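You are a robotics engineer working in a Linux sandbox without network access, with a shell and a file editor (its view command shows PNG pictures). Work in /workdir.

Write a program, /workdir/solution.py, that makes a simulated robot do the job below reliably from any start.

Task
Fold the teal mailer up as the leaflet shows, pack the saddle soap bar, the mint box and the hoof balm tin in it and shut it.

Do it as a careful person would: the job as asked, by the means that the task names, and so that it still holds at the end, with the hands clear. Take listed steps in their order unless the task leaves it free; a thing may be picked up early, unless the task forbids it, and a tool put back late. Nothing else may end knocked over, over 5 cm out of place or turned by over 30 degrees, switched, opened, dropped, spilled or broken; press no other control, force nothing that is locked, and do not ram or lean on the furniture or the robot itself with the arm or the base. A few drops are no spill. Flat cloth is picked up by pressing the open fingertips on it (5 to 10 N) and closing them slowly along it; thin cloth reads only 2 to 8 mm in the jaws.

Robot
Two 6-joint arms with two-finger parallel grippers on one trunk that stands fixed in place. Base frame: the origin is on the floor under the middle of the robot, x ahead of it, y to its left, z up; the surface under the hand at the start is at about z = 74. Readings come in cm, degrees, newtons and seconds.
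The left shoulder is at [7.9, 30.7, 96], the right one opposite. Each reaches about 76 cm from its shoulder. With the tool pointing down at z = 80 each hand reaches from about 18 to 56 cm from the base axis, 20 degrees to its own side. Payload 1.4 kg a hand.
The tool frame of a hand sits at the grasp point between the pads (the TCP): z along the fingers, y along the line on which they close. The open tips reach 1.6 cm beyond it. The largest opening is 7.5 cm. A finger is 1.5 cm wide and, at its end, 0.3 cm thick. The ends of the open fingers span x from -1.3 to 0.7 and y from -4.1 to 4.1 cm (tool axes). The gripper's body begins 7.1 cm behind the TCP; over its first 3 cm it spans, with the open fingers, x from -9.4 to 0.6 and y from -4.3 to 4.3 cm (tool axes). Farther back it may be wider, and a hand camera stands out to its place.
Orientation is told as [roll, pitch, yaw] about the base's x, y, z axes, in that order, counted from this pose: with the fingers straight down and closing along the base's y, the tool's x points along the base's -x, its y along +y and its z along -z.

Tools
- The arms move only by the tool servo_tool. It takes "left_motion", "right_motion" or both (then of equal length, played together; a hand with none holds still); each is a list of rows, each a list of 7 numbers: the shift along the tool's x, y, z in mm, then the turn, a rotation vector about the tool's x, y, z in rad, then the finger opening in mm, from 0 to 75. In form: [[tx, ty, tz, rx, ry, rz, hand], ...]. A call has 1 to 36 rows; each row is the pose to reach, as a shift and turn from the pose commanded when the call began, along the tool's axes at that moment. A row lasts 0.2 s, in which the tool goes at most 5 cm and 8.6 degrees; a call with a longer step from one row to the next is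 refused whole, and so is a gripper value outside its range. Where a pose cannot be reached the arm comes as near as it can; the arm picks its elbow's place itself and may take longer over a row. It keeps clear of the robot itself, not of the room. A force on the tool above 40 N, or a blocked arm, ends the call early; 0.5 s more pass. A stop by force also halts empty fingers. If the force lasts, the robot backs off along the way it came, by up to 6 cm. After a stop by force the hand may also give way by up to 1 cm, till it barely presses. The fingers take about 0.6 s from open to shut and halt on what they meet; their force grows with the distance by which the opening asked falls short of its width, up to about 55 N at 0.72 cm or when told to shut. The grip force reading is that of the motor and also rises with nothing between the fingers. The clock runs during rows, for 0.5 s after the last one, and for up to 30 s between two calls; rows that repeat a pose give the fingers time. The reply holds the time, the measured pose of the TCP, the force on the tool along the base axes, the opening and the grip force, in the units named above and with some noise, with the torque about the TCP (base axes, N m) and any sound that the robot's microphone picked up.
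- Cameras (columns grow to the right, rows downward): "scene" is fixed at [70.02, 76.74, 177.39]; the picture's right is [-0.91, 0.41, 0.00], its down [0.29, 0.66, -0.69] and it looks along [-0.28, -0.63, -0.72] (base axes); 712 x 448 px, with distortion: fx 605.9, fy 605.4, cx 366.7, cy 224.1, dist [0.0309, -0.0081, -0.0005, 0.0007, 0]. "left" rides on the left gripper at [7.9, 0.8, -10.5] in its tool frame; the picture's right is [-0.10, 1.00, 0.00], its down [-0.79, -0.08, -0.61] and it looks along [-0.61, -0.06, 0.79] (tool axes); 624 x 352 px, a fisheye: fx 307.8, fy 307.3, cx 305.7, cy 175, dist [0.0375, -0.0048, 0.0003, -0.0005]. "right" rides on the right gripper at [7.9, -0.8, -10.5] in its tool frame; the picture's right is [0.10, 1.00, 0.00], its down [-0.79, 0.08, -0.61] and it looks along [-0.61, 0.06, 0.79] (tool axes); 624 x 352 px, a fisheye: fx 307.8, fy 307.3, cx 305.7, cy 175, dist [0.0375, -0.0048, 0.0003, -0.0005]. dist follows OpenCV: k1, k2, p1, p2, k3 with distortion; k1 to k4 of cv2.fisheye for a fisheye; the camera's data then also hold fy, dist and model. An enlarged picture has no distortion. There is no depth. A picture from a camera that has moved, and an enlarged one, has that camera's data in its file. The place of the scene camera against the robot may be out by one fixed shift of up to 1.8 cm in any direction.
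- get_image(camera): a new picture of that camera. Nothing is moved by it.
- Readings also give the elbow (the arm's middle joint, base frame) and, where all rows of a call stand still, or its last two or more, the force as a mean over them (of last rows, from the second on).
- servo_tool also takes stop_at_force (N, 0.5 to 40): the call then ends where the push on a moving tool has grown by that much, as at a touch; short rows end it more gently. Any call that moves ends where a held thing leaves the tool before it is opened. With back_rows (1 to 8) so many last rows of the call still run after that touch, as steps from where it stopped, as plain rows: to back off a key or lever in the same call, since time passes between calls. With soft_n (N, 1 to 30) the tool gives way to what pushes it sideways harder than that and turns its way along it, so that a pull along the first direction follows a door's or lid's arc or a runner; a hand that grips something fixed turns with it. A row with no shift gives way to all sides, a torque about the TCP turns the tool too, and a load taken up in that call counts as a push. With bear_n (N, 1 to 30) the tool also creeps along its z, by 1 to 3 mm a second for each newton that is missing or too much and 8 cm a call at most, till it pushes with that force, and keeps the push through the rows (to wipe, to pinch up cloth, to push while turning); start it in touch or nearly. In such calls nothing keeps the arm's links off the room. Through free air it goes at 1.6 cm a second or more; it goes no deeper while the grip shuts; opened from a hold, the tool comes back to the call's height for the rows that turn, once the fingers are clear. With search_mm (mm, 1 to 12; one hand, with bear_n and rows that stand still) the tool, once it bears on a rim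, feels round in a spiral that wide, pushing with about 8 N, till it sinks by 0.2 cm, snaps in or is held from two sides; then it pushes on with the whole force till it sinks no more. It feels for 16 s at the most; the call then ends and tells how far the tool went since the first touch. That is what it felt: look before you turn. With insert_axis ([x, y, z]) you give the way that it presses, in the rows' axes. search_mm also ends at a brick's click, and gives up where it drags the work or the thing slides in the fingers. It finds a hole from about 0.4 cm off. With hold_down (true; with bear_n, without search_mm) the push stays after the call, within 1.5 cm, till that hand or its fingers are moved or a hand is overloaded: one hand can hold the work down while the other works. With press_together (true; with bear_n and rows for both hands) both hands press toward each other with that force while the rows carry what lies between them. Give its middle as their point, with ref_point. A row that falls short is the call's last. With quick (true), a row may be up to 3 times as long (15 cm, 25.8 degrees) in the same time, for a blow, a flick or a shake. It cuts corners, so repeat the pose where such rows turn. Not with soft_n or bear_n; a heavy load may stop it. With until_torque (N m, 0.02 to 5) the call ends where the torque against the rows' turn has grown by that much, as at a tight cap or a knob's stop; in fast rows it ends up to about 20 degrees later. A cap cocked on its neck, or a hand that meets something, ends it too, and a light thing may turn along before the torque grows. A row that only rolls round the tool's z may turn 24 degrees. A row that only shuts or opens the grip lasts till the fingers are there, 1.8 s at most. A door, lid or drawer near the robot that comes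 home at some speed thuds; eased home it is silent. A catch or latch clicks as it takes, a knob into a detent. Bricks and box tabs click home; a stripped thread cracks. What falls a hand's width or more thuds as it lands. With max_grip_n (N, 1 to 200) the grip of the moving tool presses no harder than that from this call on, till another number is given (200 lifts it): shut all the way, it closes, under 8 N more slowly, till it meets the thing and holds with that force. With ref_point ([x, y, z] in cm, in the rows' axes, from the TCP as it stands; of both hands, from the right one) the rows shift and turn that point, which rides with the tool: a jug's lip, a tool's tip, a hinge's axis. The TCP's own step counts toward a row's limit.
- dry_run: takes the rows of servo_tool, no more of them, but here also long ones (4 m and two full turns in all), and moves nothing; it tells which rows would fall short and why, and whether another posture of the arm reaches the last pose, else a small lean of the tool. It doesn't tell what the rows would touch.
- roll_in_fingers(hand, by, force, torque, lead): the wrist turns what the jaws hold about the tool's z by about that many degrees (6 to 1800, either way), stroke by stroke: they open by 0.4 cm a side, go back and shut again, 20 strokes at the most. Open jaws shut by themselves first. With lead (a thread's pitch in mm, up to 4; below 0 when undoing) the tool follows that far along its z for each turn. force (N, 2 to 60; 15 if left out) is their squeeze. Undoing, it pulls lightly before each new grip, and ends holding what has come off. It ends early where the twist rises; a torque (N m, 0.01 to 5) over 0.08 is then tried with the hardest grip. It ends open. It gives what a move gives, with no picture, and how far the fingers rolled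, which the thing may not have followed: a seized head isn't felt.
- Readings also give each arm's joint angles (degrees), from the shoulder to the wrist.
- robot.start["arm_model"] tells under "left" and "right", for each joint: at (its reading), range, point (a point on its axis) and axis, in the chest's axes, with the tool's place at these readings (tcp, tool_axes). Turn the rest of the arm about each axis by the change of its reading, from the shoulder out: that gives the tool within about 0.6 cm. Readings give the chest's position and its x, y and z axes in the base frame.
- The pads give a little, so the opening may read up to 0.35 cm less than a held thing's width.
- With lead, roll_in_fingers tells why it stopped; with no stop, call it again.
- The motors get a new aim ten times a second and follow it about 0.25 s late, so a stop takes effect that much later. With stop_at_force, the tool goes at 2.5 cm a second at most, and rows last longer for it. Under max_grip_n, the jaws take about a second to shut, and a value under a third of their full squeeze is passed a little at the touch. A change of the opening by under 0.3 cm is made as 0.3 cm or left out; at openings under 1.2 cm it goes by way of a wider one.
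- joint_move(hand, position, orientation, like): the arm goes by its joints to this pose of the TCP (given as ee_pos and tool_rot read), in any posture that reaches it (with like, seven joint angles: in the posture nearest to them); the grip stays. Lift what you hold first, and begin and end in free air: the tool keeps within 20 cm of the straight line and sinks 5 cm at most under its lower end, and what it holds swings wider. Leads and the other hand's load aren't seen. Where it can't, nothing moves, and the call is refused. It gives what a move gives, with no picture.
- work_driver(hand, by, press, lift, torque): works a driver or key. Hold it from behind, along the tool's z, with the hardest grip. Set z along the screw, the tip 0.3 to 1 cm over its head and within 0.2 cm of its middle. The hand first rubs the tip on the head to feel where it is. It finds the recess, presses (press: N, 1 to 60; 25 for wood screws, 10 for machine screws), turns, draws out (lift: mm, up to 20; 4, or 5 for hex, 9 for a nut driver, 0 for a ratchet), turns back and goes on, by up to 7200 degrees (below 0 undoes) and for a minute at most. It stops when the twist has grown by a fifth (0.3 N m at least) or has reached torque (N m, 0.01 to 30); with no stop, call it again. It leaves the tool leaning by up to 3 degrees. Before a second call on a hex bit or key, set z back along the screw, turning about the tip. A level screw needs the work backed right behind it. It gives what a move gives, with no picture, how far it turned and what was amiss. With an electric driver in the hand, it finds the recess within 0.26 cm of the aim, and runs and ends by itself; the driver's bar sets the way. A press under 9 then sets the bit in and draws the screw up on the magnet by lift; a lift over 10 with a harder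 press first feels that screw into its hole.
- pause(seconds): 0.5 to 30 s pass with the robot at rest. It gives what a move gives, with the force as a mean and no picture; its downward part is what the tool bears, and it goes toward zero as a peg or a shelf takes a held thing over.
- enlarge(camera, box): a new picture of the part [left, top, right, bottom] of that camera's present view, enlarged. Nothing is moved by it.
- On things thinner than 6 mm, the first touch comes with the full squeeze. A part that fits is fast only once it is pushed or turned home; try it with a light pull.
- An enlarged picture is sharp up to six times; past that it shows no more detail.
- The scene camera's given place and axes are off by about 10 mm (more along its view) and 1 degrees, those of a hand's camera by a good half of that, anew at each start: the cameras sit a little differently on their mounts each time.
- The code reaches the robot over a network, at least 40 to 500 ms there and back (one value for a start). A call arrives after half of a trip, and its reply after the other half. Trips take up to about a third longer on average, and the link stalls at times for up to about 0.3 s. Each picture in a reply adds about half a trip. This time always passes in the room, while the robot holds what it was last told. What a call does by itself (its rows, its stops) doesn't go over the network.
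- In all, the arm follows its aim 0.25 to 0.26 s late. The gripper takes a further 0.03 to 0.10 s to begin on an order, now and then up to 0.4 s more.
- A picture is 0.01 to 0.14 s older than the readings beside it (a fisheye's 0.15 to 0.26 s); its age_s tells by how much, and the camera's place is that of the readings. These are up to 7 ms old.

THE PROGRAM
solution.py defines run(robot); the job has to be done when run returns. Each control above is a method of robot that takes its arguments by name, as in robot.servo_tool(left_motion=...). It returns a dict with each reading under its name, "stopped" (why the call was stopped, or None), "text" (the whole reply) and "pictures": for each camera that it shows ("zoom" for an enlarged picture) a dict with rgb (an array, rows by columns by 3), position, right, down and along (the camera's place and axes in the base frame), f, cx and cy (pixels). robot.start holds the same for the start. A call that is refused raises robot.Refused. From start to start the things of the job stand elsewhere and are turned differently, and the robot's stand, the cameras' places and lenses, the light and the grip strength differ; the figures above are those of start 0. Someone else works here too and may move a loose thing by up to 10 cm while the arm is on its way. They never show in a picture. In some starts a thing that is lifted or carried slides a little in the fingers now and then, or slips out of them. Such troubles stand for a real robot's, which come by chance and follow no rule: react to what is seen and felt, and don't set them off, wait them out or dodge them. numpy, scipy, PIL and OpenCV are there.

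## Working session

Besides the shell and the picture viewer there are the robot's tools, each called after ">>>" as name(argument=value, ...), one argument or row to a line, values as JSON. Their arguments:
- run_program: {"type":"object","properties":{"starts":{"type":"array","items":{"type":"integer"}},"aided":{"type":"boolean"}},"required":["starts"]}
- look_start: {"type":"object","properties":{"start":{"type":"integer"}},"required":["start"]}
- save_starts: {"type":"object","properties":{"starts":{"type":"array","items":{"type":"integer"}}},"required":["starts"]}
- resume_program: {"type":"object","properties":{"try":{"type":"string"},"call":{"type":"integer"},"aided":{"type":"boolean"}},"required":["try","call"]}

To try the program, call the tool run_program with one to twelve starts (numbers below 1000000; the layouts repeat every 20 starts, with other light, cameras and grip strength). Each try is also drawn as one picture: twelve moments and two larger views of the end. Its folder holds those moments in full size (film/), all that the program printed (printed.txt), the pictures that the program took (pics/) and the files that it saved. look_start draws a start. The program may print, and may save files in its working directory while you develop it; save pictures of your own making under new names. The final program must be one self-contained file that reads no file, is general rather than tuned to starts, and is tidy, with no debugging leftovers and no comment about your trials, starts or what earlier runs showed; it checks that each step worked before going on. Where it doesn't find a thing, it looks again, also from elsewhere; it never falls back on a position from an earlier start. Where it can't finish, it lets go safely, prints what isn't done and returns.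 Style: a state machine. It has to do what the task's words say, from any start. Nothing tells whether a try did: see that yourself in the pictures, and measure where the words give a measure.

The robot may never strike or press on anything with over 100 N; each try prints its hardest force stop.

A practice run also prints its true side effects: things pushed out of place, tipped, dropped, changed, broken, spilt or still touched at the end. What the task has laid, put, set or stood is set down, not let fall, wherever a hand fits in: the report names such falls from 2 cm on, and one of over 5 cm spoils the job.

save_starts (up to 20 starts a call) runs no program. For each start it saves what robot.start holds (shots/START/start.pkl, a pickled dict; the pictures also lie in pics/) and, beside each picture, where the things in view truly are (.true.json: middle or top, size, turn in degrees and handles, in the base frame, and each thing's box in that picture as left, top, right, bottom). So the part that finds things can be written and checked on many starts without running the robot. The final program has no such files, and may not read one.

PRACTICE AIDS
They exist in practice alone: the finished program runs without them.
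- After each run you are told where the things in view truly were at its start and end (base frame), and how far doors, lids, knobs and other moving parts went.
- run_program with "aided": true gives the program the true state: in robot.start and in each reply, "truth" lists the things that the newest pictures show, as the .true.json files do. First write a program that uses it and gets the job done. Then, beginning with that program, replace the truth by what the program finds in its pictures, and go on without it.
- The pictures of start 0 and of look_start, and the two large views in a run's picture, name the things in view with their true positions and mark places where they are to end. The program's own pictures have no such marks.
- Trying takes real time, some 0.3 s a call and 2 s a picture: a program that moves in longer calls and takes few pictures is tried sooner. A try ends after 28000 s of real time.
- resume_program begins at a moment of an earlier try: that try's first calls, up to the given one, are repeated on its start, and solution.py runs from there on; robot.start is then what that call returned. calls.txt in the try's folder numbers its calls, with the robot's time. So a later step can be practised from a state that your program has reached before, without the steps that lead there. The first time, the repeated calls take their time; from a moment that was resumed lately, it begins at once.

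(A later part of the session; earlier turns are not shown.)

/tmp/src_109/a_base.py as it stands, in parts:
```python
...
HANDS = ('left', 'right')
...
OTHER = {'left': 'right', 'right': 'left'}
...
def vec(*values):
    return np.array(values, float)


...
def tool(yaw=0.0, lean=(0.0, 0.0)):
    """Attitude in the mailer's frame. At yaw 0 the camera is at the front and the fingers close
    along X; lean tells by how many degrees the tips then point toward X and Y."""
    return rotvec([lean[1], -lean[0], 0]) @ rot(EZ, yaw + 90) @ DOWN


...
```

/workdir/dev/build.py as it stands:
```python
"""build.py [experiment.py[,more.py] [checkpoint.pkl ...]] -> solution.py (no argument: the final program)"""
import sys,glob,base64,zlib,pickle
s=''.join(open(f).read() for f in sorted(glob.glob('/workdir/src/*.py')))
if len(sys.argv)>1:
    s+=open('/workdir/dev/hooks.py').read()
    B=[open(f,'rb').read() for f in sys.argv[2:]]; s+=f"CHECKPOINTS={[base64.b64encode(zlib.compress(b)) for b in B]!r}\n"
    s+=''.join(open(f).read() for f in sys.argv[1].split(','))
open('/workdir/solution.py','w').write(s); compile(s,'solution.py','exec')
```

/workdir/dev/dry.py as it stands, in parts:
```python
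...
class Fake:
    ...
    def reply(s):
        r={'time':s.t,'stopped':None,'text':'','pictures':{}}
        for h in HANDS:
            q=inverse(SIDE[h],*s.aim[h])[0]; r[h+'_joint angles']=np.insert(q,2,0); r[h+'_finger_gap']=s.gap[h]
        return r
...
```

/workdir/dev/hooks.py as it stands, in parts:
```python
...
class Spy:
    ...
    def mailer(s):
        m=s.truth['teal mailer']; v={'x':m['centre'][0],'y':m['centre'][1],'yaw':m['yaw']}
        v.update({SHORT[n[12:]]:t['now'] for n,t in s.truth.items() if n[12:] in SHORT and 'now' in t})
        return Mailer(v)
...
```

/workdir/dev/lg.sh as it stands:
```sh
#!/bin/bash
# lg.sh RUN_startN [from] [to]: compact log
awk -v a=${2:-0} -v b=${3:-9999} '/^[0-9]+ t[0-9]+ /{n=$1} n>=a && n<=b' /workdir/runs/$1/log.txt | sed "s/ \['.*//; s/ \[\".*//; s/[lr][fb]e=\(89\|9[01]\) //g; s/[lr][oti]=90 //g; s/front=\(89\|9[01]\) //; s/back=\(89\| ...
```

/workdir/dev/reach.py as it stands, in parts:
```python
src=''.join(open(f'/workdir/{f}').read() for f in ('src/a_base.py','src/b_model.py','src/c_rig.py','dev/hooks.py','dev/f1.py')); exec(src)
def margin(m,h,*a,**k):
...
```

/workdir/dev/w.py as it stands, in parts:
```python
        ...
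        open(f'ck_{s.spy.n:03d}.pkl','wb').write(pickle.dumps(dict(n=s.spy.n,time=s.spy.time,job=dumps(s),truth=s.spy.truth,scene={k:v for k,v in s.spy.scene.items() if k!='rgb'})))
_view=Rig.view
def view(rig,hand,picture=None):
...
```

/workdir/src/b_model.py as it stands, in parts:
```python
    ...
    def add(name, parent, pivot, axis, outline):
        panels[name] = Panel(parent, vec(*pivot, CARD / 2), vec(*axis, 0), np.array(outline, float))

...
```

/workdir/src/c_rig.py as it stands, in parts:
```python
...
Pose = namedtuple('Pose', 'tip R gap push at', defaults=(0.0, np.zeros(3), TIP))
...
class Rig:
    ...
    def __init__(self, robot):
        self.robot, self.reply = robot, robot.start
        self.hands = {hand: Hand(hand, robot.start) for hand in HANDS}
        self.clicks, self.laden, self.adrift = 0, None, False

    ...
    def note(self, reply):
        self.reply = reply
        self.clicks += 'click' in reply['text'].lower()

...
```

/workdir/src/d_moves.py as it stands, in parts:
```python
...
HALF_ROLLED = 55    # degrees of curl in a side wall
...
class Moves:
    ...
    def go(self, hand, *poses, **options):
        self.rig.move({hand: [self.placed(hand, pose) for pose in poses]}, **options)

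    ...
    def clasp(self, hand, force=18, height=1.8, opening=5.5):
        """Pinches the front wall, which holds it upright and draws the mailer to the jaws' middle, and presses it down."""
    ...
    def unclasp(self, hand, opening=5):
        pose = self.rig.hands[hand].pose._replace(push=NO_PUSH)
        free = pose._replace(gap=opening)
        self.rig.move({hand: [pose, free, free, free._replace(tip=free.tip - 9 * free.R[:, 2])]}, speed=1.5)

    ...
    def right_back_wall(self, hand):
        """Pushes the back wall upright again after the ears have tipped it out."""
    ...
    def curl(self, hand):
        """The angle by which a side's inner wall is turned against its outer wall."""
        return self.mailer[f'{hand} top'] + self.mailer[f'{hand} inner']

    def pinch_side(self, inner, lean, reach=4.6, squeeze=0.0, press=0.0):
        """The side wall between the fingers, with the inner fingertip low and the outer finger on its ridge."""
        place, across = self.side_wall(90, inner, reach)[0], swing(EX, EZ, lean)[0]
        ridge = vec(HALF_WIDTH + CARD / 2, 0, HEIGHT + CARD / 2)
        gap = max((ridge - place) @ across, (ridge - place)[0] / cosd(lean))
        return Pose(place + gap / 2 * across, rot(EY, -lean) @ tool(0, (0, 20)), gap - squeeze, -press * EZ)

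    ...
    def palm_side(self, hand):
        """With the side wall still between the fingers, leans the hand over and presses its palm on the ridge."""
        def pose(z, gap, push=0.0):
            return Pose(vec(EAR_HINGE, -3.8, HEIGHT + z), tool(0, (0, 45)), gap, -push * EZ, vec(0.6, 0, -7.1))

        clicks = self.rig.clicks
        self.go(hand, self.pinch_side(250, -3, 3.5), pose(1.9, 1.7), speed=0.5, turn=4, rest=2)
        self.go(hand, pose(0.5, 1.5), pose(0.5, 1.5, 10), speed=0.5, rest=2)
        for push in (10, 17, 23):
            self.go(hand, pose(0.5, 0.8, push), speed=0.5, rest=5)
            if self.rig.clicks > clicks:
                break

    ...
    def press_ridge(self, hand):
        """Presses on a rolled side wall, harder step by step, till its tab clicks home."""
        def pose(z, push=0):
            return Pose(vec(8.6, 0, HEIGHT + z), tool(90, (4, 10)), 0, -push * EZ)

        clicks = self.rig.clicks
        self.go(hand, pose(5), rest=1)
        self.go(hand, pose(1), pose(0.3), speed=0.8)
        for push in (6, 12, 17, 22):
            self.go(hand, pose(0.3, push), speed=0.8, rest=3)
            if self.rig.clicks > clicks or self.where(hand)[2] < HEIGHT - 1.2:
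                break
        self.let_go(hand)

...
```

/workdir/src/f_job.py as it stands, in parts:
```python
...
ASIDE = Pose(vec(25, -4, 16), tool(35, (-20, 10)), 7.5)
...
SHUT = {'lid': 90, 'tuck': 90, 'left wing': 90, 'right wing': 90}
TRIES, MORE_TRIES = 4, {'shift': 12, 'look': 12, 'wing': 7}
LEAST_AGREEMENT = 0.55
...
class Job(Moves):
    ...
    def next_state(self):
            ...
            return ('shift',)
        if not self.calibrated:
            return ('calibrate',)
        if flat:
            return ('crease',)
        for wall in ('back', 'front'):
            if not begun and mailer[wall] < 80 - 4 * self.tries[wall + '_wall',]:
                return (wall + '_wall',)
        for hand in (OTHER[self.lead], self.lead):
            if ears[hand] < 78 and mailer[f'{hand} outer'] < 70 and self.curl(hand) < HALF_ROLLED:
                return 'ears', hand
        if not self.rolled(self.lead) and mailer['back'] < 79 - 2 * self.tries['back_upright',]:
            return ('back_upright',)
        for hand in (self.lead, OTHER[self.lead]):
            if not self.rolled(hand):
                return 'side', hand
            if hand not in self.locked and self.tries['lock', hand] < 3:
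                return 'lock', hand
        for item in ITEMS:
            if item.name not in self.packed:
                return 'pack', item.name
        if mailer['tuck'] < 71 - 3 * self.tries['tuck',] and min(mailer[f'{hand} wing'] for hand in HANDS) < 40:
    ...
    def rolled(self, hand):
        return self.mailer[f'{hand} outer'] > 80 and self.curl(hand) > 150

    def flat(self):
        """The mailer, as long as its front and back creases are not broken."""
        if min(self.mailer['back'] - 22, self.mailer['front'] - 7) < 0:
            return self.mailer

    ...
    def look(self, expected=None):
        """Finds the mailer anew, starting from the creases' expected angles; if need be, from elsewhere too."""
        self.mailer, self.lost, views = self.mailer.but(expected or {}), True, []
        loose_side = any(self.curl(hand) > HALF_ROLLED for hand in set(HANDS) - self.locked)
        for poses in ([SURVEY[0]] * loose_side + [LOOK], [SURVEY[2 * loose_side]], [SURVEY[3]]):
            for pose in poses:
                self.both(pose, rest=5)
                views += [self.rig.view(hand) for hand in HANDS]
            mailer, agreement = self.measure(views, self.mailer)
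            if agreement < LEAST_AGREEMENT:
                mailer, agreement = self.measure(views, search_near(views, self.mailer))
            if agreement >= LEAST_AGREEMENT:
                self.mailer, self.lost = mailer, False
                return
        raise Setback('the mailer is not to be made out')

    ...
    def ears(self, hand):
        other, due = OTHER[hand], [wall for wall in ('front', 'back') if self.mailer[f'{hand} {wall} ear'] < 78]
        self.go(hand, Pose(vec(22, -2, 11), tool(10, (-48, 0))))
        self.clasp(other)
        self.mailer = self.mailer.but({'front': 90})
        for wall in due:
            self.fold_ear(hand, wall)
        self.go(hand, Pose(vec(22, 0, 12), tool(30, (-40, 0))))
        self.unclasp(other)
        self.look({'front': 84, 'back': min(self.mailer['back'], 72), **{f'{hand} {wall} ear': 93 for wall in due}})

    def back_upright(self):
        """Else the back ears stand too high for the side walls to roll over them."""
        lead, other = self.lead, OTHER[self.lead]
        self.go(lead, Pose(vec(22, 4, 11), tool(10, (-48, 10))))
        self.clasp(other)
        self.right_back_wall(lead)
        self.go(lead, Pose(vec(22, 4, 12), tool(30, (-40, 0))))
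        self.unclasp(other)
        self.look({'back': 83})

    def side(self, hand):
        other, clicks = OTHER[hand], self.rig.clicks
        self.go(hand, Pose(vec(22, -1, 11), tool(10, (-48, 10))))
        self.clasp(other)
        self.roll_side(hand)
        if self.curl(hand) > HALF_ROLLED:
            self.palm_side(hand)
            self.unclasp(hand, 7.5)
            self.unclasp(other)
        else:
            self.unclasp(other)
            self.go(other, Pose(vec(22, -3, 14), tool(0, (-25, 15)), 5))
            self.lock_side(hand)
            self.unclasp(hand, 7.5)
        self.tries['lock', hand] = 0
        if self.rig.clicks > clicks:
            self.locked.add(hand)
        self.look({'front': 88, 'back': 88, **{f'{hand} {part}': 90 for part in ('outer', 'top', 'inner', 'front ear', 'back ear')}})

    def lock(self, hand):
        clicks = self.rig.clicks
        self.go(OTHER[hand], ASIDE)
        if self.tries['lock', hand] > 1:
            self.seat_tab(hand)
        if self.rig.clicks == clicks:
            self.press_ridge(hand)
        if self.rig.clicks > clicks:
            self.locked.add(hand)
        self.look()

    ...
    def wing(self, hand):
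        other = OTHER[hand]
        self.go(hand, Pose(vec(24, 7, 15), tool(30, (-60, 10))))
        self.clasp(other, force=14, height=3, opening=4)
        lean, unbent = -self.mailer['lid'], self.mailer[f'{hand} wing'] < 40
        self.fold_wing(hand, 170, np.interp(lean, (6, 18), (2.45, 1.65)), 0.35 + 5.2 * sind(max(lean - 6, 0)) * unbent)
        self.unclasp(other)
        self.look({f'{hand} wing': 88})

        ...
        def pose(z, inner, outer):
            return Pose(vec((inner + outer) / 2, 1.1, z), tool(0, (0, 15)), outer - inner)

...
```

```bash
cd /workdir
for s in 80 83; do echo "== $s"; dev/lg.sh 132_start$s 100 | grep -v " find " | cut -c1-170; done
```

```text
== 80
122 t299 crease
 saw a0.92 M(37.5,-0.9,-94) front=19 back=36 lw=12 lt=3 rfe=4 | [-0.03 0.04 -0.52] 
151 t383 shift
 saw a0.90 M(37.7,3.3,-91) front=20 back=34 lfe=3 lw=12 lt=3 rfe=3 | [ 0.08 -0.01 0.08] 
161 t410 back_wall
 saw a0.93 M(37.6,3.6,-89) front=20 back=84 lid=-36 lfe=3 lbe=-25 lw=9 rfe=3 rbe=-27 | [ 0.14 0.04 -0.29] 
178 t469 front_wall
 saw a0.92 M(37.9,3.7,-89) front=88 back=85 lid=-37 lfe=-19 lbe=-24 lw=9 lt=3 rfe=-19 rbe=-25 | [ 0.28 0.07 -0.34] 
191 t517 ears right
 saw a0.83 M(37.9,3.8,-89) front=88 back=75 lid=-39 lfe=-20 lbe=-23 lw=10 lo=-3 lt=5 rfe=98 rbe=98 | [0.22 0.08 0.12] 
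211 t585 ears left
 saw a0.84 M(38.5,3.2,-90) back=64 lid=-40 lfe=102 lbe=81 lw=8 lt=3 rfe=101 rbe=99 ri=3 | [ 0.19 -0. 0.31] rfe+5
231 t652 back_upright
 saw a0.84 M(38.6,3.2,-90) back=86 lid=-40 lfe=102 lbe=82 lw=8 rfe=101 rbe=98 | [ 0.19 0.06 -0.59] 
245 t697 side left
 ! 265 stopped in row 7 (left hand): the held thing left the tool
 saw a0.81 M(38.4,2.9,-89) front=88 back=81 lid=-41 lfe=82 lbe=76 lw=9 lo=53 lt=21 rfe=99 rbe=99 | [0.12 0.08 0.34] lfe-8 lt-21 li+23
274 t783 side left
 saw a0.82 M(38.7,2.8,-89) back=81 lid=-43 lfe=80 lbe=77 lw=9 lo=53 lt=61 li=50 rfe=98 rbe=98 | [0.16 0.01 0.29] lfe-9 lt+18 li-19
297 t859 side left
 saw a0.81 M(38.9,2.7,-90) back=80 lid=-43 lfe=86 lbe=77 lw=9 lo=53 lt=20 li=94 rfe=99 rbe=98 | [0.19 0.04 0.12] lt-22 li+23
320 t936 side left
 saw a0.81 M(39.1,2.7,-90) back=80 lid=-43 lfe=88 lbe=81 lw=9 lo=53 lt=26 li=88 rfe=99 rbe=99 | [ 0.14 -0.02 0.08] lt-15 li+16
Not done: side left and what follows it.
end 343 t1010
== 83
112 t257 shift
 saw a0.86 M(36.3,-3.7,-90) front=19 back=34 lfe=3 rfe=3 rw=10 | [-0.05 0.08 0.74] 
122 t286 back_wall
 saw a0.92 M(36.8,-4.3,-93) front=18 back=86 lid=-39 lfe=5 lbe=-39 lw=3 rfe=4 rbe=-38 rw=10 | [0.06 0.09 0.43] 
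139 t342 front_wall
 saw a0.88 M(37.1,-4.4,-93) back=86 lid=-40 lfe=-27 lbe=-36 lt=4 rfe=-27 rbe=-35 rw=9 rt=3 | [0.18 0.02 0.49] 
152 t392 ears left
 saw a0.82 M(37.5,-4.6,-93) back=80 lid=-42 lfe=99 lbe=100 rfe=-27 rbe=-34 rw=9 ro=-3 ri=5 | [ 0.21 -0.03 0.92] 
172 t459 ears right
 saw a0.81 M(38.5,-3.9,-92) back=67 lid=-43 lfe=100 lbe=100 rfe=98 rbe=80 rw=8 ri=4 | [ 0.15 0.1 -0.01] 
192 t528 back_upright
 saw a0.80 M(39.0,-4.0,-92) lid=-43 lfe=100 lbe=100 rfe=98 rbe=81 rw=8 ri=4 | [0.14 0.03 0.76] 
206 t571 shift
 saw a0.83 M(36.8,-4.1,-90) front=88 back=88 lid=-43 lfe=99 lbe=101 rfe=98 rbe=81 rw=8 ri=5 | [0.12 0.06 0.89] 
216 t598 side right
 saw a0.79 M(36.7,-3.9,-92) front=88 back=82 lid=-45 lfe=99 lbe=100 rfe=87 rbe=79 rw=8 ro=52 rt=79 ri=26 | [0.24 0.03 0.66] rt+41 ri-42
244 t683 side right
 saw a0.79 M(37.1,-3.8,-91) back=82 lid=-46 lfe=100 lbe=101 li=3 rfe=92 rbe=79 rw=8 ro=53 rt=35 ri=76 | [ 0.2 -0.01 0.96] rt-6 ri+7
267 t758 side right
 saw a0.78 M(37.5,-3.8,-91) back=82 lid=-47 lfe=99 lbe=101 li=3 rfe=82 rbe=75 rw=8 ro=53 rt=20 ri=92 | [0.2 0.04 0.1 ] rfe-8 rt-21 ri+24
290 t832 side right
 saw a0.78 M(38.0,-3.7,-91) back=82 lid=-47 lfe=100 lbe=101 rfe=92 rbe=75 rw=8 ro=52 rt=49 ri=61 | [ 0.19 -0. 0.73]
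Not done: side right and what follows it.
end 313 t909
```

```bash
cd /workdir; for s in 64 65 67 70 74 75 76 79 81 82; do echo "== $s: $(awk '/^[0-9]+ t[0-9]+ /{printf "%s%s ",$3,($3=="pack"||$3=="park")?"":(" " substr($4,1,1))} /^  ! /{if($3=="None")printf "[c] "} /^[a-z].* - /{printf "<%s> ",substr($0,index($0," - ")+3,30)} /saw/{if(match($0,/back=[0-9]+/)) b=substr($0,RSTART+5,RLENGTH-5); if(b!=lb) printf "(b%s) ",b; lb=b}' runs/132_start$s/log.txt | sed 's/.*front_wall//; s/  */ /g')"; done; grep -h "  ! " runs/132_start64/log.txt | head -5 | cut -c1-200
```

```text
== 64:  ears l (b81) ears r (b68) back_upright (b90) side r (b89) side l pack <stopped in row 1 (left hand): > look (b90) pack pack pack tuck wing r wing r (b91) square_wing l square_wing r (b90) close (b92) 
== 65:  (b88) ears l (b80) ears r (b67) back_upright (b90) side r (b89) side l (b90) shift pack (b92) (b90) pack (b91) (b90) pack tuck (b91) wing r (b90) wing r (b91) square_wing l (b90) square_wing r close (b92) 
== 67:  (b86) ears l (b77) ears r (b65) back_upright (b87) side r (b90) side l pack (b91) (b90) shift pack (b91) (b90) pack <stopped in row 6 (right hand):> look pack (b91) (b90) tuck <stopped in row 4 (left hand): > look shift (b91) tuck (b90) wing r (b92) wing r (b91) wing l (b92) square_wing l square_wing r (b91) close (b92) 
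== 70:  (b86) ears l (b78) ears r (b66) back_upright (b86) shift (b85) side r (b89) side l (b90) pack pack pack (b89) tuck (b92) shift (b91) wing r (b90) square_wing l (b91) close (b92) 
== 74:  (b86) ears l (b76) ears r (b65) back_upright (b87) side r (b90) side l shift (b91) lock l lock l lock l pack pack pack tuck (b90) wing l wing r square_wing r close (b93) 
== 75:  (b88) ears l (b81) ears r (b68) back_upright (b90) side r (b89) side l (b90) shift lock l pack pack (b91) (b90) pack tuck (b92) wing r (b91) close (b92) 
== 76:  ears l (b69) ears r (b63) back_upright (b84) side r (b81) side r side r (b83) lock r (b89) side l (b90) pack (b92) (b90) pack (b91) (b90) pack tuck (b91) shift wing l (b90) square_wing l close (b92) 
== 79:  (b86) ears l (b78) ears r (b65) back_upright (b87) side r (b89) side l (b90) pack pack (b89) (b90) pack (b88) (b90) tuck (b92) wing r (b90) square_wing l (b91) close (b92) 
== 81:  (b87) ears l (b80) ears r (b66) back_upright (b88) side r (b89) side l pack (b90) (b89) pack (b90) (b89) pack (b90) tuck (b92) shift (b91) wing r (b90) wing r square_wing l (b91) square_wing r close (b92) 
== 82:  (b86) ears l (b75) ears r (b65) back_upright (b87) side r (b85) lock r (b90) side l shift pack (b92) (b91) pack (b92) (b90) pack tuck wing r square_wing l (b91) close (b92) 
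   ! 210 stopped in row 7 (right hand): the held thing left the tool; the commanded pose is now the measured one ['stopped in row 7 (right hand): the held thing left the tool; the commanded pose is no
   ! 212 None ['heard: click']
   ! 236 stopped in row 8 (left hand): the held thing left the tool; the commanded pose is now the measured one ['stopped in row 8 (left hand): the held thing left the tool; the commanded pose is now 
   ! 238 None ['heard: click']
   ! 251 stopped in row 1 (left hand): the held thing left the tool; the commanded pose is now the measured one ['stopped in row 1 (left hand): the held thing left the tool; the commanded pose is now 
```

```bash
cd /workdir; export OMP_NUM_THREADS=1; for r in runs/122_start* runs/132_start*; do echo "${r##*/} $(awk '/^[0-9]+ t[0-9]+ side/{n++; if(n==1){h=substr($4,1,1); match(last,h "be=[0-9]+"); e=substr(last,RSTART,RLENGTH); match(last,"back=[0-9]+"); b=substr(last,RSTART,RLENGTH)} if(substr($4,1,1)==h)k++} /^[0-9]+ t[0-9]+ lock/{if(substr($4,1,1)==h)l++} /saw/{last=$0} END{print e,b,"tries",k,"lock",l+0}' $r/log.txt)"; done | sed 's/_start/_/' | paste - - -; dev/lg.sh 132_start74 215 300 | grep -v " find " | cut -c1-150
```

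```text
122_52 rbe=90 back=65 tries 1 lock 0	122_53 rbe=91 back=66 tries 1 lock 0	122_54 rbe=89 back=66 tries 1 lock 0
122_55 rbe=94 back=67 tries 1 lock 1	122_56 rbe=80 back=67 tries 3 lock 0	122_57 rbe=91 back=70 tries 1 lock 0
122_58 rbe=91 back=67 tries 1 lock 0	122_59 rbe=91 back=65 tries 1 lock 0	122_60 lbe=83 back=65 tries 4 lock 0
122_61 rbe=88 back=67 tries 4 lock 0	122_62 rbe=91 back=66 tries 1 lock 0	122_63 rbe=79 back=70 tries 4 lock 0
132_64 rbe=91 back=90 tries 1 lock 0	132_65 rbe=90 back=90 tries 1 lock 0	132_67 rbe=91 back=87 tries 1 lock 0
132_70 rbe=95 back=85 tries 1 lock 0	132_74 rbe=88 back=87 tries 1 lock 0	132_75 rbe=95 back=90 tries 1 lock 0
132_76 rbe=85 back=84 tries 3 lock 1	132_79 rbe=94 back=87 tries 1 lock 0	132_80 lbe=82 back=86 tries 4 lock 0
132_81 rbe=92 back=88 tries 1 lock 0	132_82 rbe=90 back=87 tries 1 lock 1	132_83 rbe=81 back=88 tries 4 lock 0
218 t578 side left
 ! 238 stopped in row 8 (left hand): the held thing left the tool
 saw a0.87 M(40.9,0.1,-87) lid=-41 lo=92 lt=86 li=100 rw=7 | [ 0.05 -0.11 -0.76] lt+7 rt+10 ri-9
247 t658 shift
 ! 253 None
 saw a0.85 M(38.4,-0.1,-90) lid=-42 lfe=96 lo=92 lt=86 li=100 rw=7 | [ 0.14 0.01 -0.98] lt+6
260 t695 lock left
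 saw a0.87 M(38.5,-0.1,-90) lid=-41 lfe=96 lbe=85 lo=92 lt=87 li=100 rw=7 | [ 0.16 -0.09 0.02] lt-8 li+16
274 t732 lock left
 ! 279 stopped in row 7 (left hand): the held thing left the tool
 saw a0.87 M(38.5,-0.6,-91) lid=-41 lfe=96 lbe=85 lo=92 lt=88 li=100 rw=7 | [ 0.08 -0.06 -0.81] lt-7 li+15
294 t788 lock left
 ! 299 stopped in row 8 (left hand): the held thing left the tool
 saw a0.86 M(38.5,-1.2,-92) lid=-41 lfe=96 lbe=85 lo=92 lt=88 li=100 rw=7 | [ 0.09 -0.06 -0.58] lt-7 li+15
```

```bash
cd /workdir; dev/lg.sh 132_start67 290 400 | cut -c1-150; echo; dev/lg.sh 132_start64 240 275 | cut -c1-150
```

```text
291 t799 look
 saw a0.81 M(39.3,0.2,-88) lid=-47 rw=6 | [0.12 0.05 0.03]
294 t802 pack hoof balm tin
 saw a0.81 M(39.3,0.2,-88) lid=-47 rw=6 | [0.08 0.03 0.06]
 find balm None
 find balm [ 39.9 -17.5] 0 f0.73 err [-0.1 1.1]
 find balm [ 39.95 -18.65] 0 f0.81 err [-0.05 -0.05]
 find balm [ 39.65 -18.75] 0 f0.78 err [-0.35 -0.15]
 saw a0.90 M(39.5,-0.6,-87) lid=-47 rw=9 | [ 0.35 -0.04 1.07] lt+8
 saw a0.83 M(39.2,-0.5,-87) lid=-47 rw=7 | [ 0.12 -0.02 0.57]
 find balm [3.52 0.19] 0 f0.64 err [0.2 0.25]
328 t886 tuck
 ! 346 stopped in row 4 (left hand): the arm was blocked []
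tuck - stopped in row 4 (left hand): the arm was blocked
347 t939 look
 saw a0.87 M(39.4,-0.6,-85) lid=-18 tuck=48 rw=5 | [0.21 0.05 0.23]
350 t945 shift
 saw a0.83 M(38.7,-0.2,-90) lid=-19 tuck=49 rw=6 | [ 0.24 -0.02 0.52]
360 t969 tuck
 saw a0.84 M(39.2,-0.7,-91) tuck=81 lw=87 rw=5 | [ 0.24 -0.2 -0.15]
395 t1062 wing right
 saw a0.82 M(39.2,-0.6,-90) back=92 lid=-16 tuck=83 lw=87 rw=85 | [ 0.25 -0.1 0.46]

242 t658 pack saddle soap bar
 find soap [54.2 22.3] 112 f0.83 err [ 1.1 -0.6]
 find soap None
 ! 251 stopped in row 1 (left hand): the held thing left the tool
pack saddle soap bar - stopped in row 1 (left hand): the held thing left the tool
253 t685 look
 saw a0.82 M(40.1,0.2,-91) lid=-45 rw=10 | [0.12 0.01 0.32] lt+10 li-9 rt+10 ri-10
256 t689 pack saddle soap bar
 saw a0.85 M(40.1,0.2,-91) lid=-45 lw=-3 rw=10 | [ 0.09 -0.02 0.33] lt+10 li-9 rt+10 ri-10
 find soap None
 find soap [54.3 22.45] 112 f0.83 err [ 1.2 -0.65]
 find soap [54.2 22.55] 113 f0.84 err [ 1.1 -0.55]
 find soap None
 saw a0.93 M(40.2,0.2,-91) lid=-47 rw=7 | [0.19 0.04 0.01] lt+10 li-9 rt+10
 saw a0.84 M(39.7,0.7,-94) lid=-45 rw=10 | [ 0.1 -0.1 0.3] lt+10 li-9 rt+10 ri-10
 find soap [-3.79 1.18] 177 f0.86 err [ 1.1 -0.6]
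```

```bash
cd /workdir; export OMP_NUM_THREADS=1; grep -n "blocked" runs/132_start67/log.txt runs/132_start67/printed.txt | cut -c1-400; sed -n 329,349p runs/132_start67/calls.txt | tr '\n' ';'; ls runs/132_start67/film; dev/lg.sh 132_start67 255 290 | cut -c1-150; grep -h "blocked" runs/1[0-3][0-9]_start*/log.txt | grep -v "  ! " | cut -c1-90 | sort | uniq -c
```

```text
runs/132_start67/log.txt:61:   ! 346 stopped in row 4 (left hand): the arm was blocked; the commanded pose is now the measured one []
runs/132_start67/log.txt:62:tuck - stopped in row 4 (left hand): the arm was blocked; the commanded pose is now the measured one
329 894.1 s servo_tool;330 896.3 s servo_tool;331 900.1 s servo_tool;332 901.8 s servo_tool;333 903.7 s servo_tool;334 906.2 s servo_tool;335 908.3 s servo_tool;336 911.6 s servo_tool;337 913.3 s servo_tool;338 917.2 s servo_tool;339 919.8 s servo_tool;340 921.5 s servo_tool;341 923.3 s servo_tool;342 930.4 s servo_tool;343 931.7 s servo_tool;344 933.2 s servo_tool;345 934.7 s servo_tool;346 936.6 s servo_tool;347 939.3 s servo_tool;348 945.4 s servo_tool;349 945.5 s get_image;00_0s.png
01_49s.png
02_89s.png
03_135s.png
04_201s.png
05_292s.png
06_465s.png
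07_643s.png
08_839s.png
09_983s.png
10_1153s.png
11_1287s.png
273 t748 pack hoof balm tin
 find balm [ 36.85 -51.9 ] 0 f0.87 err [ 0.35 -0.2 ]
 find balm [ 36.75 -51.7 ] 0 f0.90 err [0.25 0. ]
 saw a0.77 M(39.4,-1.0,-86) front=80 lid=-47 tuck=-4 lw=-4 rw=6 | [ 0.3 -0.09 0.32] front-10 lt+8
 ! 289 stopped in row 6 (right hand): the held thing left the tool
pack hoof balm tin - stopped in row 6 (right hand): the held thing left the tool
      1       q [2.7, 63.7, 0.0, 78.0, 33.2, 20.6, -2.0] F [2.2, -0.1, -3.1] aim [ 47.6 -12.5  78.
      1 <run_path>.Setback: stopped in row 7 (right hand): the arm was blocked; the commanded pose
      1 shift - stopped in row 3 (right hand): the arm was blocked (hand on something outside); th
      2 shift - stopped in row 4 (right hand): the arm was blocked (hand on something outside); th
      3 shift - stopped in row 5 (right hand): the arm was blocked (hand on something outside); th
      3 side right - stopped in row 8 (right hand): the arm was blocked; the commanded pose is now
      1 tuck - stopped in row 4 (left hand): the arm was blocked; the commanded pose is now the me
```

```bash
cd /workdir; export OMP_NUM_THREADS=1; python3 - <<'E'
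def sub(p,*pairs):
    s=open(p).read()
    for a,b in pairs:
        assert s.count(a)==1,(a,s.count(a)); s=s.replace(a,b)
    open(p,'w').write(s)
sub('src/c_rig.py',("self.clicks, self.laden, self.adrift = 0, None, False","self.clicked, self.laden, self.adrift = False, None, False"),
 ("self.clicks += 'click' in reply['text'].lower()","self.clicked |= 'click' in reply['text'].lower()"))
sub('src/d_moves.py',("""        clicks = self.rig.clicks
        self.go(hand, self.pinch_side(250, -3, 3.5)""","""        self.go(hand, self.pinch_side(250, -3, 3.5)"""),
 ("            if self.rig.clicks > clicks:\n","            if self.rig.clicked:\n"),
 ("""        clicks = self.rig.clicks
        self.go(hand, pose(5), rest=1)""","""        self.go(hand, pose(5), rest=1)"""),
 ("if self.rig.clicks > clicks or self.where","if self.rig.clicked or self.where"))
sub('src/f_job.py',
("""        for hand in (OTHER[self.lead], self.lead):
            if ears[hand] < 78 and mailer[f'{hand} outer'] < 70 and self.curl(hand) < HALF_ROLLED:
                return 'ears', hand
        if not self.rolled(self.lead) and mailer['back'] < 79 - 2 * self.tries['back_upright',]:
            return ('back_upright',)
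""","""        if begun and not self.rolled(self.lead) and mailer['back'] < 84 - 2 * self.tries['back_upright',]:
            return ('back_upright',)
        for hand in (OTHER[self.lead], self.lead):
            if ears[hand] < EAR_IN - 2 * self.tries['ears', hand] and self.open_side(hand):
                return 'ears', hand
"""),
("""    def flat(self):""","""    def open_side(self, hand):
        return self.mailer[f'{hand} outer'] < 70 and self.curl(hand) < HALF_ROLLED

    def flat(self):"""),
("TRIES, MORE_TRIES = 4, {'shift': 12, 'look': 12, 'wing': 7}","EAR_IN = 91\nTRIES, MORE_TRIES = 4, {'shift': 12, 'look': 12, 'wing': 7, 'back_upright': 8}"),
("if self.mailer[f'{hand} {wall} ear'] < 78]","if self.mailer[f'{hand} {wall} ear'] < EAR_IN]"),
("{f'{hand} {wall} ear': 93 for wall in due}","{f'{hand} {wall} ear': 96 for wall in due}"),
("""        \"\"\"Else the back ears stand too high for the side walls to roll over them.\"\"\"
        lead, other = self.lead, OTHER[self.lead]
        self.go(lead, Pose(vec(22, 4, 11), tool(10, (-48, 10))))
        self.clasp(other)
        self.right_back_wall(lead)
        self.go(lead, Pose(vec(22, 4, 12), tool(30, (-40, 0))))
        self.unclasp(other)
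        self.look({'back': 83})
""","""        \"\"\"On a wall that leans out, an ear folds poorly and stands too high for the side wall to roll over it.\"\"\"
        hand = max(self.lead, OTHER[self.lead], key=lambda hand: min(self.mailer[f'{hand} back ear'], 60))
        self.go(hand, Pose(vec(22, 4, 11), tool(10, (-48, 10))))
        self.clasp(OTHER[hand])
        self.right_back_wall(hand)
        self.go(hand, Pose(vec(22, 4, 12), tool(30, (-40, 0))))
        self.unclasp(OTHER[hand])
        self.look({'back': 86})
"""),
("        other, clicks = OTHER[hand], self.rig.clicks\n","        other = OTHER[hand]\n"),
("""        self.tries['lock', hand] = 0
        if self.rig.clicks > clicks:
            self.locked.add(hand)
""","""        self.tries['lock', hand] = 0
"""),
("""        clicks = self.rig.clicks
        self.go(OTHER[hand], ASIDE)""","""        self.go(OTHER[hand], ASIDE)"""),
("""        if self.rig.clicks == clicks:
            self.press_ridge(hand)
        if self.rig.clicks > clicks:
            self.locked.add(hand)
""","""        if not self.rig.clicked:
            self.press_ridge(hand)
"""),
("""        loose_side = any(""","""        self.locked.update(hand for hand in HANDS if self.rig.clicked and self.rolled(hand))
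        self.rig.clicked = False
        loose_side = any("""))
E
grep -n "clicks" src/*.py dev/w.py dev/hooks.py; ls runs/132_start83/ck_1* runs/132_start80/ck_[12]*
```

```text
src/d_moves.py:374:        """Presses on a rolled side wall, harder step by step, till its tab clicks home."""
runs/132_start80/ck_122.pkl
runs/132_start80/ck_151.pkl
runs/132_start80/ck_161.pkl
runs/132_start80/ck_178.pkl
runs/132_start80/ck_191.pkl
runs/132_start80/ck_211.pkl
runs/132_start80/ck_231.pkl
runs/132_start80/ck_245.pkl
runs/132_start80/ck_274.pkl
runs/132_start80/ck_297.pkl
runs/132_start83/ck_112.pkl
runs/132_start83/ck_122.pkl
runs/132_start83/ck_139.pkl
runs/132_start83/ck_152.pkl
runs/132_start83/ck_172.pkl
runs/132_start83/ck_192.pkl
```

```bash
cd /workdir; export OMP_NUM_THREADS=1; sed -i 's/^_view=Rig.view/Rig.clicked=False\n_view=Rig.view/' dev/w.py
cat > dev/seq.sh <<'E'
#!/bin/bash
# seq.sh RUN: state sequences after front_wall
for r in /workdir/runs/$1_start*; do echo "== ${r##*start}: $(awk '/^[0-9]+ t[0-9]+ /{printf "%s%s ",$3,($3=="pack"||$3=="park")?"":(" " substr($4,1,1)); st=$3; h=substr($4,1,1)} /click/{printf "[c] "} /^[a-zN].*( - |done)/{printf "<%s> ",substr($0,index($0," - ")+3,44)} /saw/{o=""; n=split(st=="ears"?("back," h "fe," h "be"):st=="back_upright"?"back":st=="tuck"?"tuck,lw,rw":(st~/wing/)?(h "w"):"",K,","); for(i=1;i<=n;i++) if(match($0," " K[i] "=[-0-9]+")) o=o (o?",":"") substr($0,RSTART+length(K[i])+2,RLENGTH-length(K[i])-2); if(o) printf "(%s) ",o}' $r/log.txt | sed 's/back_upright/up/g; s/square_wing/sq/g; s/survey //; s/calibrate/cal/; s/_wall//g; s/  */ /g')"; done
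E
chmod +x dev/seq.sh; dev/seq.sh 132 | head -3; python3 dev/build.py dev/w.py,dev/o.py; python3 -m pyflakes solution.py 2>/dev/null | head -5
```

```text
== 64:  shift shift cal crease back front ears l (81,96,102) ears r (68,104,91) up (90) side r [c] side l [c] pack <stopped in row 1 (left hand): the held thing> look pack pack pack tuck (69,100,9) wing r (83) wing r (102) sq l (92) sq r (92) close 
== 65:  park shift shift cal crease shift back front ears l (80,99,101) ears r (67,99,90) up (90) side r [c] side l [c] shift pack pack pack tuck (77,101,8) wing r (82) wing r (99) sq l (94) sq r (91) close 
== 67:  cal crease back front ears l (77,100,101) ears r (65,101,90) up (87) side r [c] side l [c] pack shift pack pack <stopped in row 6 (right hand): the held thin> look pack tuck <stopped in row 4 (left hand): the arm was bl> look shift tuck (81,87,5) wing r (85) wing r (103) wing l (102) sq l (91) sq r (92) close 
```

>>> run_program(
  starts=[86,88,89,91,92,93,96,97,98,100,101,103],
  aided=true,
)

```text
start 86: the program ran to its end; ended at 1277 s after 468 calls; force stops 0; side effects: none; picture: runs/133_start86/film.png
truly, at the start (base frame, cm): teal mailer middle [37.4, 12.2, 74.1], turned -78.0 degrees; saddle soap bar middle [50.7, 35.1, 74.9], turned -104.0 degrees; teal mailer inside top [37.8, 12.3, 74.3], turned -78.0 degrees; mint box middle [44.7, 51.2, 74.8], turned -71.0 degrees; hoof balm tin middle [58.2, -5.8, 74.9], turned -14.0 degrees; teal mailer left inner wall middle [33.3, 31.2, 74.1], turned to -0.0 degrees (shut 90.0, open 0.0); teal mailer left wall top middle [34.1, 27.9, 74.1], turned to -0.0 degrees (shut 90.0, open 0.0); teal mailer left outer wall middle [34.8, 24.4, 74.1], turned to -0.0 degrees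 (shut 90.0, open 0.0); teal mailer left back ear middle [43.0, 24.9, 74.1], turned to 0.0 degrees (shut 90.0, open 0.0); teal mailer left front ear middle [27.1, 21.5, 74.1], turned to -0.0 degrees (shut 90.0, open 0.0); teal mailer left lid wing middle [51.3, 26.0, 74.1], turned to 0.0 degrees (shut 90.0, open 0.0); teal mailer back wall middle [45.6, 14.0, 74.1], turned to -0.0 degrees (shut 90.0, open 0.0); teal mailer front wall middle [29.3, 10.5, 74.1], turned to 0.0 degrees (shut 90.0, open 0.0); teal mailer lid middle [53.5, 15.7, 74.1], turned to -0.0 degrees (shut 90.0, open 0.0); teal mailer right inner wall middle [41.5, -6.7, 74.1], turned to -0.0 degrees (shut 90.0, open 0.0); teal mailer tuck flap middle [61.1, 17.3, 74.1], turned to -0.0 degrees (shut 90.0, open 0.0)
truly, at the end (base frame, cm): teal mailer right wall top middle [38.6, -9.4, 80.5], turned to 82.8 degrees (shut 90.0, open 0.0); teal mailer left wall top middle [38.7, 8.7, 80.4], turned to 90.7 degrees (shut 90.0, open 0.0); teal mailer right lid wing middle [38.7, -8.5, 77.9], turned to 90.6 degrees (shut 90.0, open 0.0); teal mailer right outer wall middle [38.6, -9.7, 77.3], turned to 89.6 degrees (shut 90.0, open 0.0); teal mailer right inner wall middle [38.6, -9.0, 77.5], turned to 96.5 degrees (shut 90.0, open 0.0); teal mailer left lid wing middle [38.8, 7.9, 77.9], turned to 89.1 degrees (shut 90.0, open 0.0); teal mailer left outer wall middle [38.7, 9.0, 77.3], turned to 89.6 degrees (shut 90.0, open 0.0); teal mailer left inner wall middle [38.7, 8.3, 77.4], turned to 88.6 degrees (shut 90.0, open 0.0); teal mailer lid middle [38.7, -0.4, 80.2], turned to 91.4 degrees (shut 90.0, open 0.0); teal mailer front wall middle [33.4, -0.3, 77.3], turned to 89.2 degrees (shut 90.0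, open 0.0); teal mailer tuck flap middle [33.7, -0.3, 77.2], turned to 88.2 degrees (shut 90.0, open 0.0); teal mailer back wall middle [43.7, -0.4, 77.3], turned to 91.2 degrees (shut 90.0, open 0.0)
truly, parts that move: teal mailer left inner wall turns from 90 (shut) to 0 (open) degrees: -0 at the start, -0 to 108.1 on the way, 88.6 at the end; teal mailer left wall top turns from 90 (shut) to 0 (open) degrees: -0 at the start, -0 to 97.9 on the way, 90.7 at the end; teal mailer left outer wall turns from 90 (shut) to 0 (open) degrees: -0 at the start, -0 to 90.6 on the way, 89.6 at the end; teal mailer left back ear turns from 90 (shut) to 0 (open) degrees: 0 at the start, -68 to 167.2 on the way, 89.4 at the end; teal mailer left front ear turns from 90 (shut) to 0 (open) degrees: -0 at the start, -50.4 to 164.9 on the way, 89.4 at the end; teal mailer left lid wing turns from 90 (shut) to 0 (open) degrees: 0 at the start, -0.6 to 154.9 on the way, 89.1 at the end; teal mailer back wall turns from 90 (shut) to 0 (open) degrees: -0 at the start, -0.1 to 158.2 on the way, 91.2 at the end; teal mailer front wall turns from 90 (shut) to 0 (open) degrees: 0 at the start, 0 to 152.8 on the way, 89.2 at the end

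start 88: the program ran to its end; ended at 1434 s after 506 calls; force stops 0; side effects: none; picture: runs/133_start88/film.png
truly, at the start (base frame, cm): teal mailer middle [35.4, -6.7, 74.1], turned -123.0 degrees; saddle soap bar middle [54.4, 21.2, 74.9], turned -51.0 degrees; teal mailer inside top [35.7, -6.9, 74.3], turned -123.0 degrees; mint box middle [29.9, 14.4, 74.8], turned 143.0 degrees; hoof balm tin middle [47.3, -35.0, 74.9], turned -69.0 degrees; teal mailer right back ear middle [36.1, -20.6, 74.1], turned to 0.0 degrees (shut 90.0, open 0.0); teal mailer right outer wall middle [28.6, -17.1, 74.1], turned to -0.0 degrees (shut 90.0, open 0.0); teal mailer right wall top middle [26.7, -20.1, 74.1], turned to -0.0 degrees (shut 90.0, open 0.0); teal mailer right inner wall middle [24.8, -22.9, 74.1], turned to -0.0 degrees (shut 90.0, open 0.0); teal mailer right lid wing middle [43.4, -24.5, 74.1], turned to 0.0 degrees (shut 90.0, open 0.0); teal mailer left front ear middle [34.7, 7.2, 74.1], turned to -0.0 degrees (shut 90.0, open 0.0); teal mailer back wall middle [42.4, -11.2, 74.1], turned to -0.0 degrees (shut 90.0, open 0.0); teal mailer right front ear middle [22.4, -11.6, 74.1], turned to -0.0 degrees (shut 90.0, open 0.0); teal mailer lid middle [49.2, -15.7, 74.1], turned to -0.0 degrees (shut 90.0, open 0.0); teal mailer left outer wall middle [42.3, 3.8, 74.1], turned to -0.0 degrees (shut 90.0, open 0.0); teal mailer left wall top middle [44.2, 6.7, 74.1], turned to -0.0 degrees (shut 90.0, open 0.0)
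truly, at the end (base frame, cm): saddle soap bar middle [39.9, 4.1, 75.2], turned -1.0 degrees; mint box middle [39.6, -0.2, 75.1], turned 179.0 degrees; hoof balm tin middle [38.4, -4.7, 75.2], turned 26.0 degrees; teal mailer left wall top middle [39.0, 8.0, 80.5], turned to 80.7 degrees (shut 90.0, open 0.0); teal mailer right wall top middle [38.7, -10.0, 80.5], turned to 81.1 degrees (shut 90.0, open 0.0); teal mailer left lid wing middle [38.7, 7.2, 79.3], turned to 89.5 degrees (shut 90.0, open 0.0); teal mailer right lid wing middle [38.4, -9.2, 79.3], turned to 89.9 degrees (shut 90.0, open 0.0); teal mailer left outer wall middle [39.0, 8.3, 77.3], turned to 89.6 degrees (shut 90.0, open 0.0); teal mailer right outer wall middle [38.7, -10.4, 77.3], turned to 89.6 degrees (shut 90.0, open 0.0); teal mailer lid middle [39.0, -1.0, 81.6], turned to 76.1 degrees (shut 90.0, open 0.0); teal mailer tuck flap middle [34.1, -0.9, 79.8], turned to 100.8 degrees (shut 90.0, open 0.0); teal mailer front wall middle [33.7, -0.9, 77.3], turned to 89.2 degrees (shut 90.0, open 0.0); mailer leaflet middle [74.3, 1.6, 87.3], turned -86.0 degrees
truly, parts that move: teal mailer right back ear turns from 90 (shut) to 0 (open) degrees: 0 at the start, -72.2 to 155 on the way, 89.5 at the end; teal mailer right outer wall turns from 90 (shut) to 0 (open) degrees: -0 at the start, -0 to 90.5 on the way, 89.6 at the end; teal mailer right wall top turns from 90 (shut) to 0 (open) degrees: -0 at the start, -0 to 99.5 on the way, 81.1 at the end; teal mailer right inner wall turns from 90 (shut) to 0 (open) degrees: -0 at the start, -0 to 100.2 on the way, 98.2 at the end; teal mailer right lid wing turns from 90 (shut) to 0 (open) degrees: 0 at the start, 0 to 164.6 on the way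, 89.9 at the end; teal mailer left front ear turns from 90 (shut) to 0 (open) degrees: -0 at the start, -32.7 to 165.9 on the way, 89.5 at the end; teal mailer back wall turns from 90 (shut) to 0 (open) degrees: -0 at the start, -0.1 to 159.3 on the way, 91.1 at the end; teal mailer right front ear turns from 90 (shut) to 0 (open) degrees: -0 at the start, -32.7 to 170.9 on the way, 89.5 at the end

start 89: the program ran to its end; ended at 1171 s after 441 calls; force stops 0; side effects: none; picture: runs/133_start89/film.png
truly, at the start (base frame, cm): teal mailer middle [38.8, -2.6, 74.1], turned -107.0 degrees; saddle soap bar middle [60.5, 23.1, 74.9], turned -99.0 degrees; teal mailer inside top [39.2, -2.7, 74.3], turned -107.0 degrees; mint box middle [33.8, 27.1, 74.8], turned 114.0 degrees; hoof balm tin middle [32.7, -38.4, 74.9], turned -66.0 degrees; teal mailer right front ear middle [27.7, -11.0, 74.1], turned to -0.0 degrees (shut 90.0, open 0.0); teal mailer right outer wall middle [35.1, -14.6, 74.1], turned to -0.0 degrees (shut 90.0, open 0.0); teal mailer right wall top middle [34.1, -17.9, 74.1], turned to -0.0 degrees (shut 90.0, open 0.0); teal mailer front wall middle [30.9, -0.2, 74.1], turned to 0.0 degrees (shut 90.0, open 0.0); teal mailer right inner wall middle [33.1, -21.2, 74.1], turned to -0.0 degrees (shut 90.0, open 0.0); teal mailer right back ear middle [43.3, -15.8, 74.1], turned to 0.0 degrees (shut 90.0, open 0.0); teal mailer left front ear middle [34.3, 10.5, 74.1], turned to -0.0 degrees (shut 90.0, open 0.0); teal mailer back wall middle [46.7, -5.0, 74.1], turned to -0.0 degrees (shut 90.0, open 0.0); teal mailer left outer wall middle [42.4, 9.3, 74.1], turned to -0.0 degrees (shut 90.0, open 0.0); teal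 mailer left wall top middle [43.4, 12.7, 74.1], turned to -0.0 degrees (shut 90.0, open 0.0); teal mailer left inner wall middle [44.4, 15.9, 74.1], turned to -0.0 degrees (shut 90.0, open 0.0)
truly, at the end (base frame, cm): teal mailer right wall top middle [40.5, -9.2, 80.5], turned to 81.3 degrees (shut 90.0, open 0.0); teal mailer left wall top middle [40.3, 8.8, 80.5], turned to 80.1 degrees (shut 90.0, open 0.0); teal mailer right lid wing middle [40.7, -8.4, 77.9], turned to 89.8 degrees (shut 90.0, open 0.0); teal mailer right outer wall middle [40.5, -9.6, 77.3], turned to 89.6 degrees (shut 90.0, open 0.0); teal mailer right inner wall middle [40.5, -8.9, 77.5], turned to 98.0 degrees (shut 90.0, open 0.0); teal mailer left lid wing middle [40.4, 8.0, 77.9], turned to 89.4 degrees (shut 90.0, open 0.0); teal mailer left outer wall middle [40.3, 9.1, 77.3], turned to 89.6 degrees (shut 90.0, open 0.0); teal mailer left inner wall middle [40.3, 8.4, 77.5], turned to 99.1 degrees (shut 90.0, open 0.0); teal mailer lid middle [40.4, -0.2, 80.2], turned to 91.4 degrees (shut 90.0, open 0.0); teal mailer front wall middle [35.2, -0.3, 77.3], turned to 89.2 degrees (shut 90.0, open 0.0)
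truly, parts that move: teal mailer right front ear turns from 90 (shut) to 0 (open) degrees: -0 at the start, -35.5 to 168.3 on the way, 89.5 at the end; teal mailer right outer wall turns from 90 (shut) to 0 (open) degrees: -0 at the start, -0 to 90.5 on the way, 89.6 at the end; teal mailer right wall top turns from 90 (shut) to 0 (open) degrees: -0 at the start, -0 to 99.4 on the way, 81.3 at the end; teal mailer front wall turns from 90 (shut) to 0 (open) degrees: 0 at the start, 0 to 148.9 on the way, 89.2 at the end; teal mailer right inner wall turns from 90 (shut) to 0 (open) degrees: -0 at the start, -0 to 104.3 on the way, 98 at the end; teal mailer right back ear turns from 90 (shut) to 0 (open) degrees: 0 at the start, -69.6 to 156.8 on the way, 89.5 at the end; teal mailer left front ear turns from 90 (shut) to 0 (open) degrees: -0 at the start, -35.5 to 162 on the way, 89.5 at the end; teal mailer back wall turns from 90 (shut) to 0 (open) degrees: -0 at the start, -0.2 to 158.5 on the way, 91.2 at the end

start 91: the program ran to its end; ended at 1266 s after 481 calls; force stops 0; side effects: none; picture: runs/133_start91/film.png
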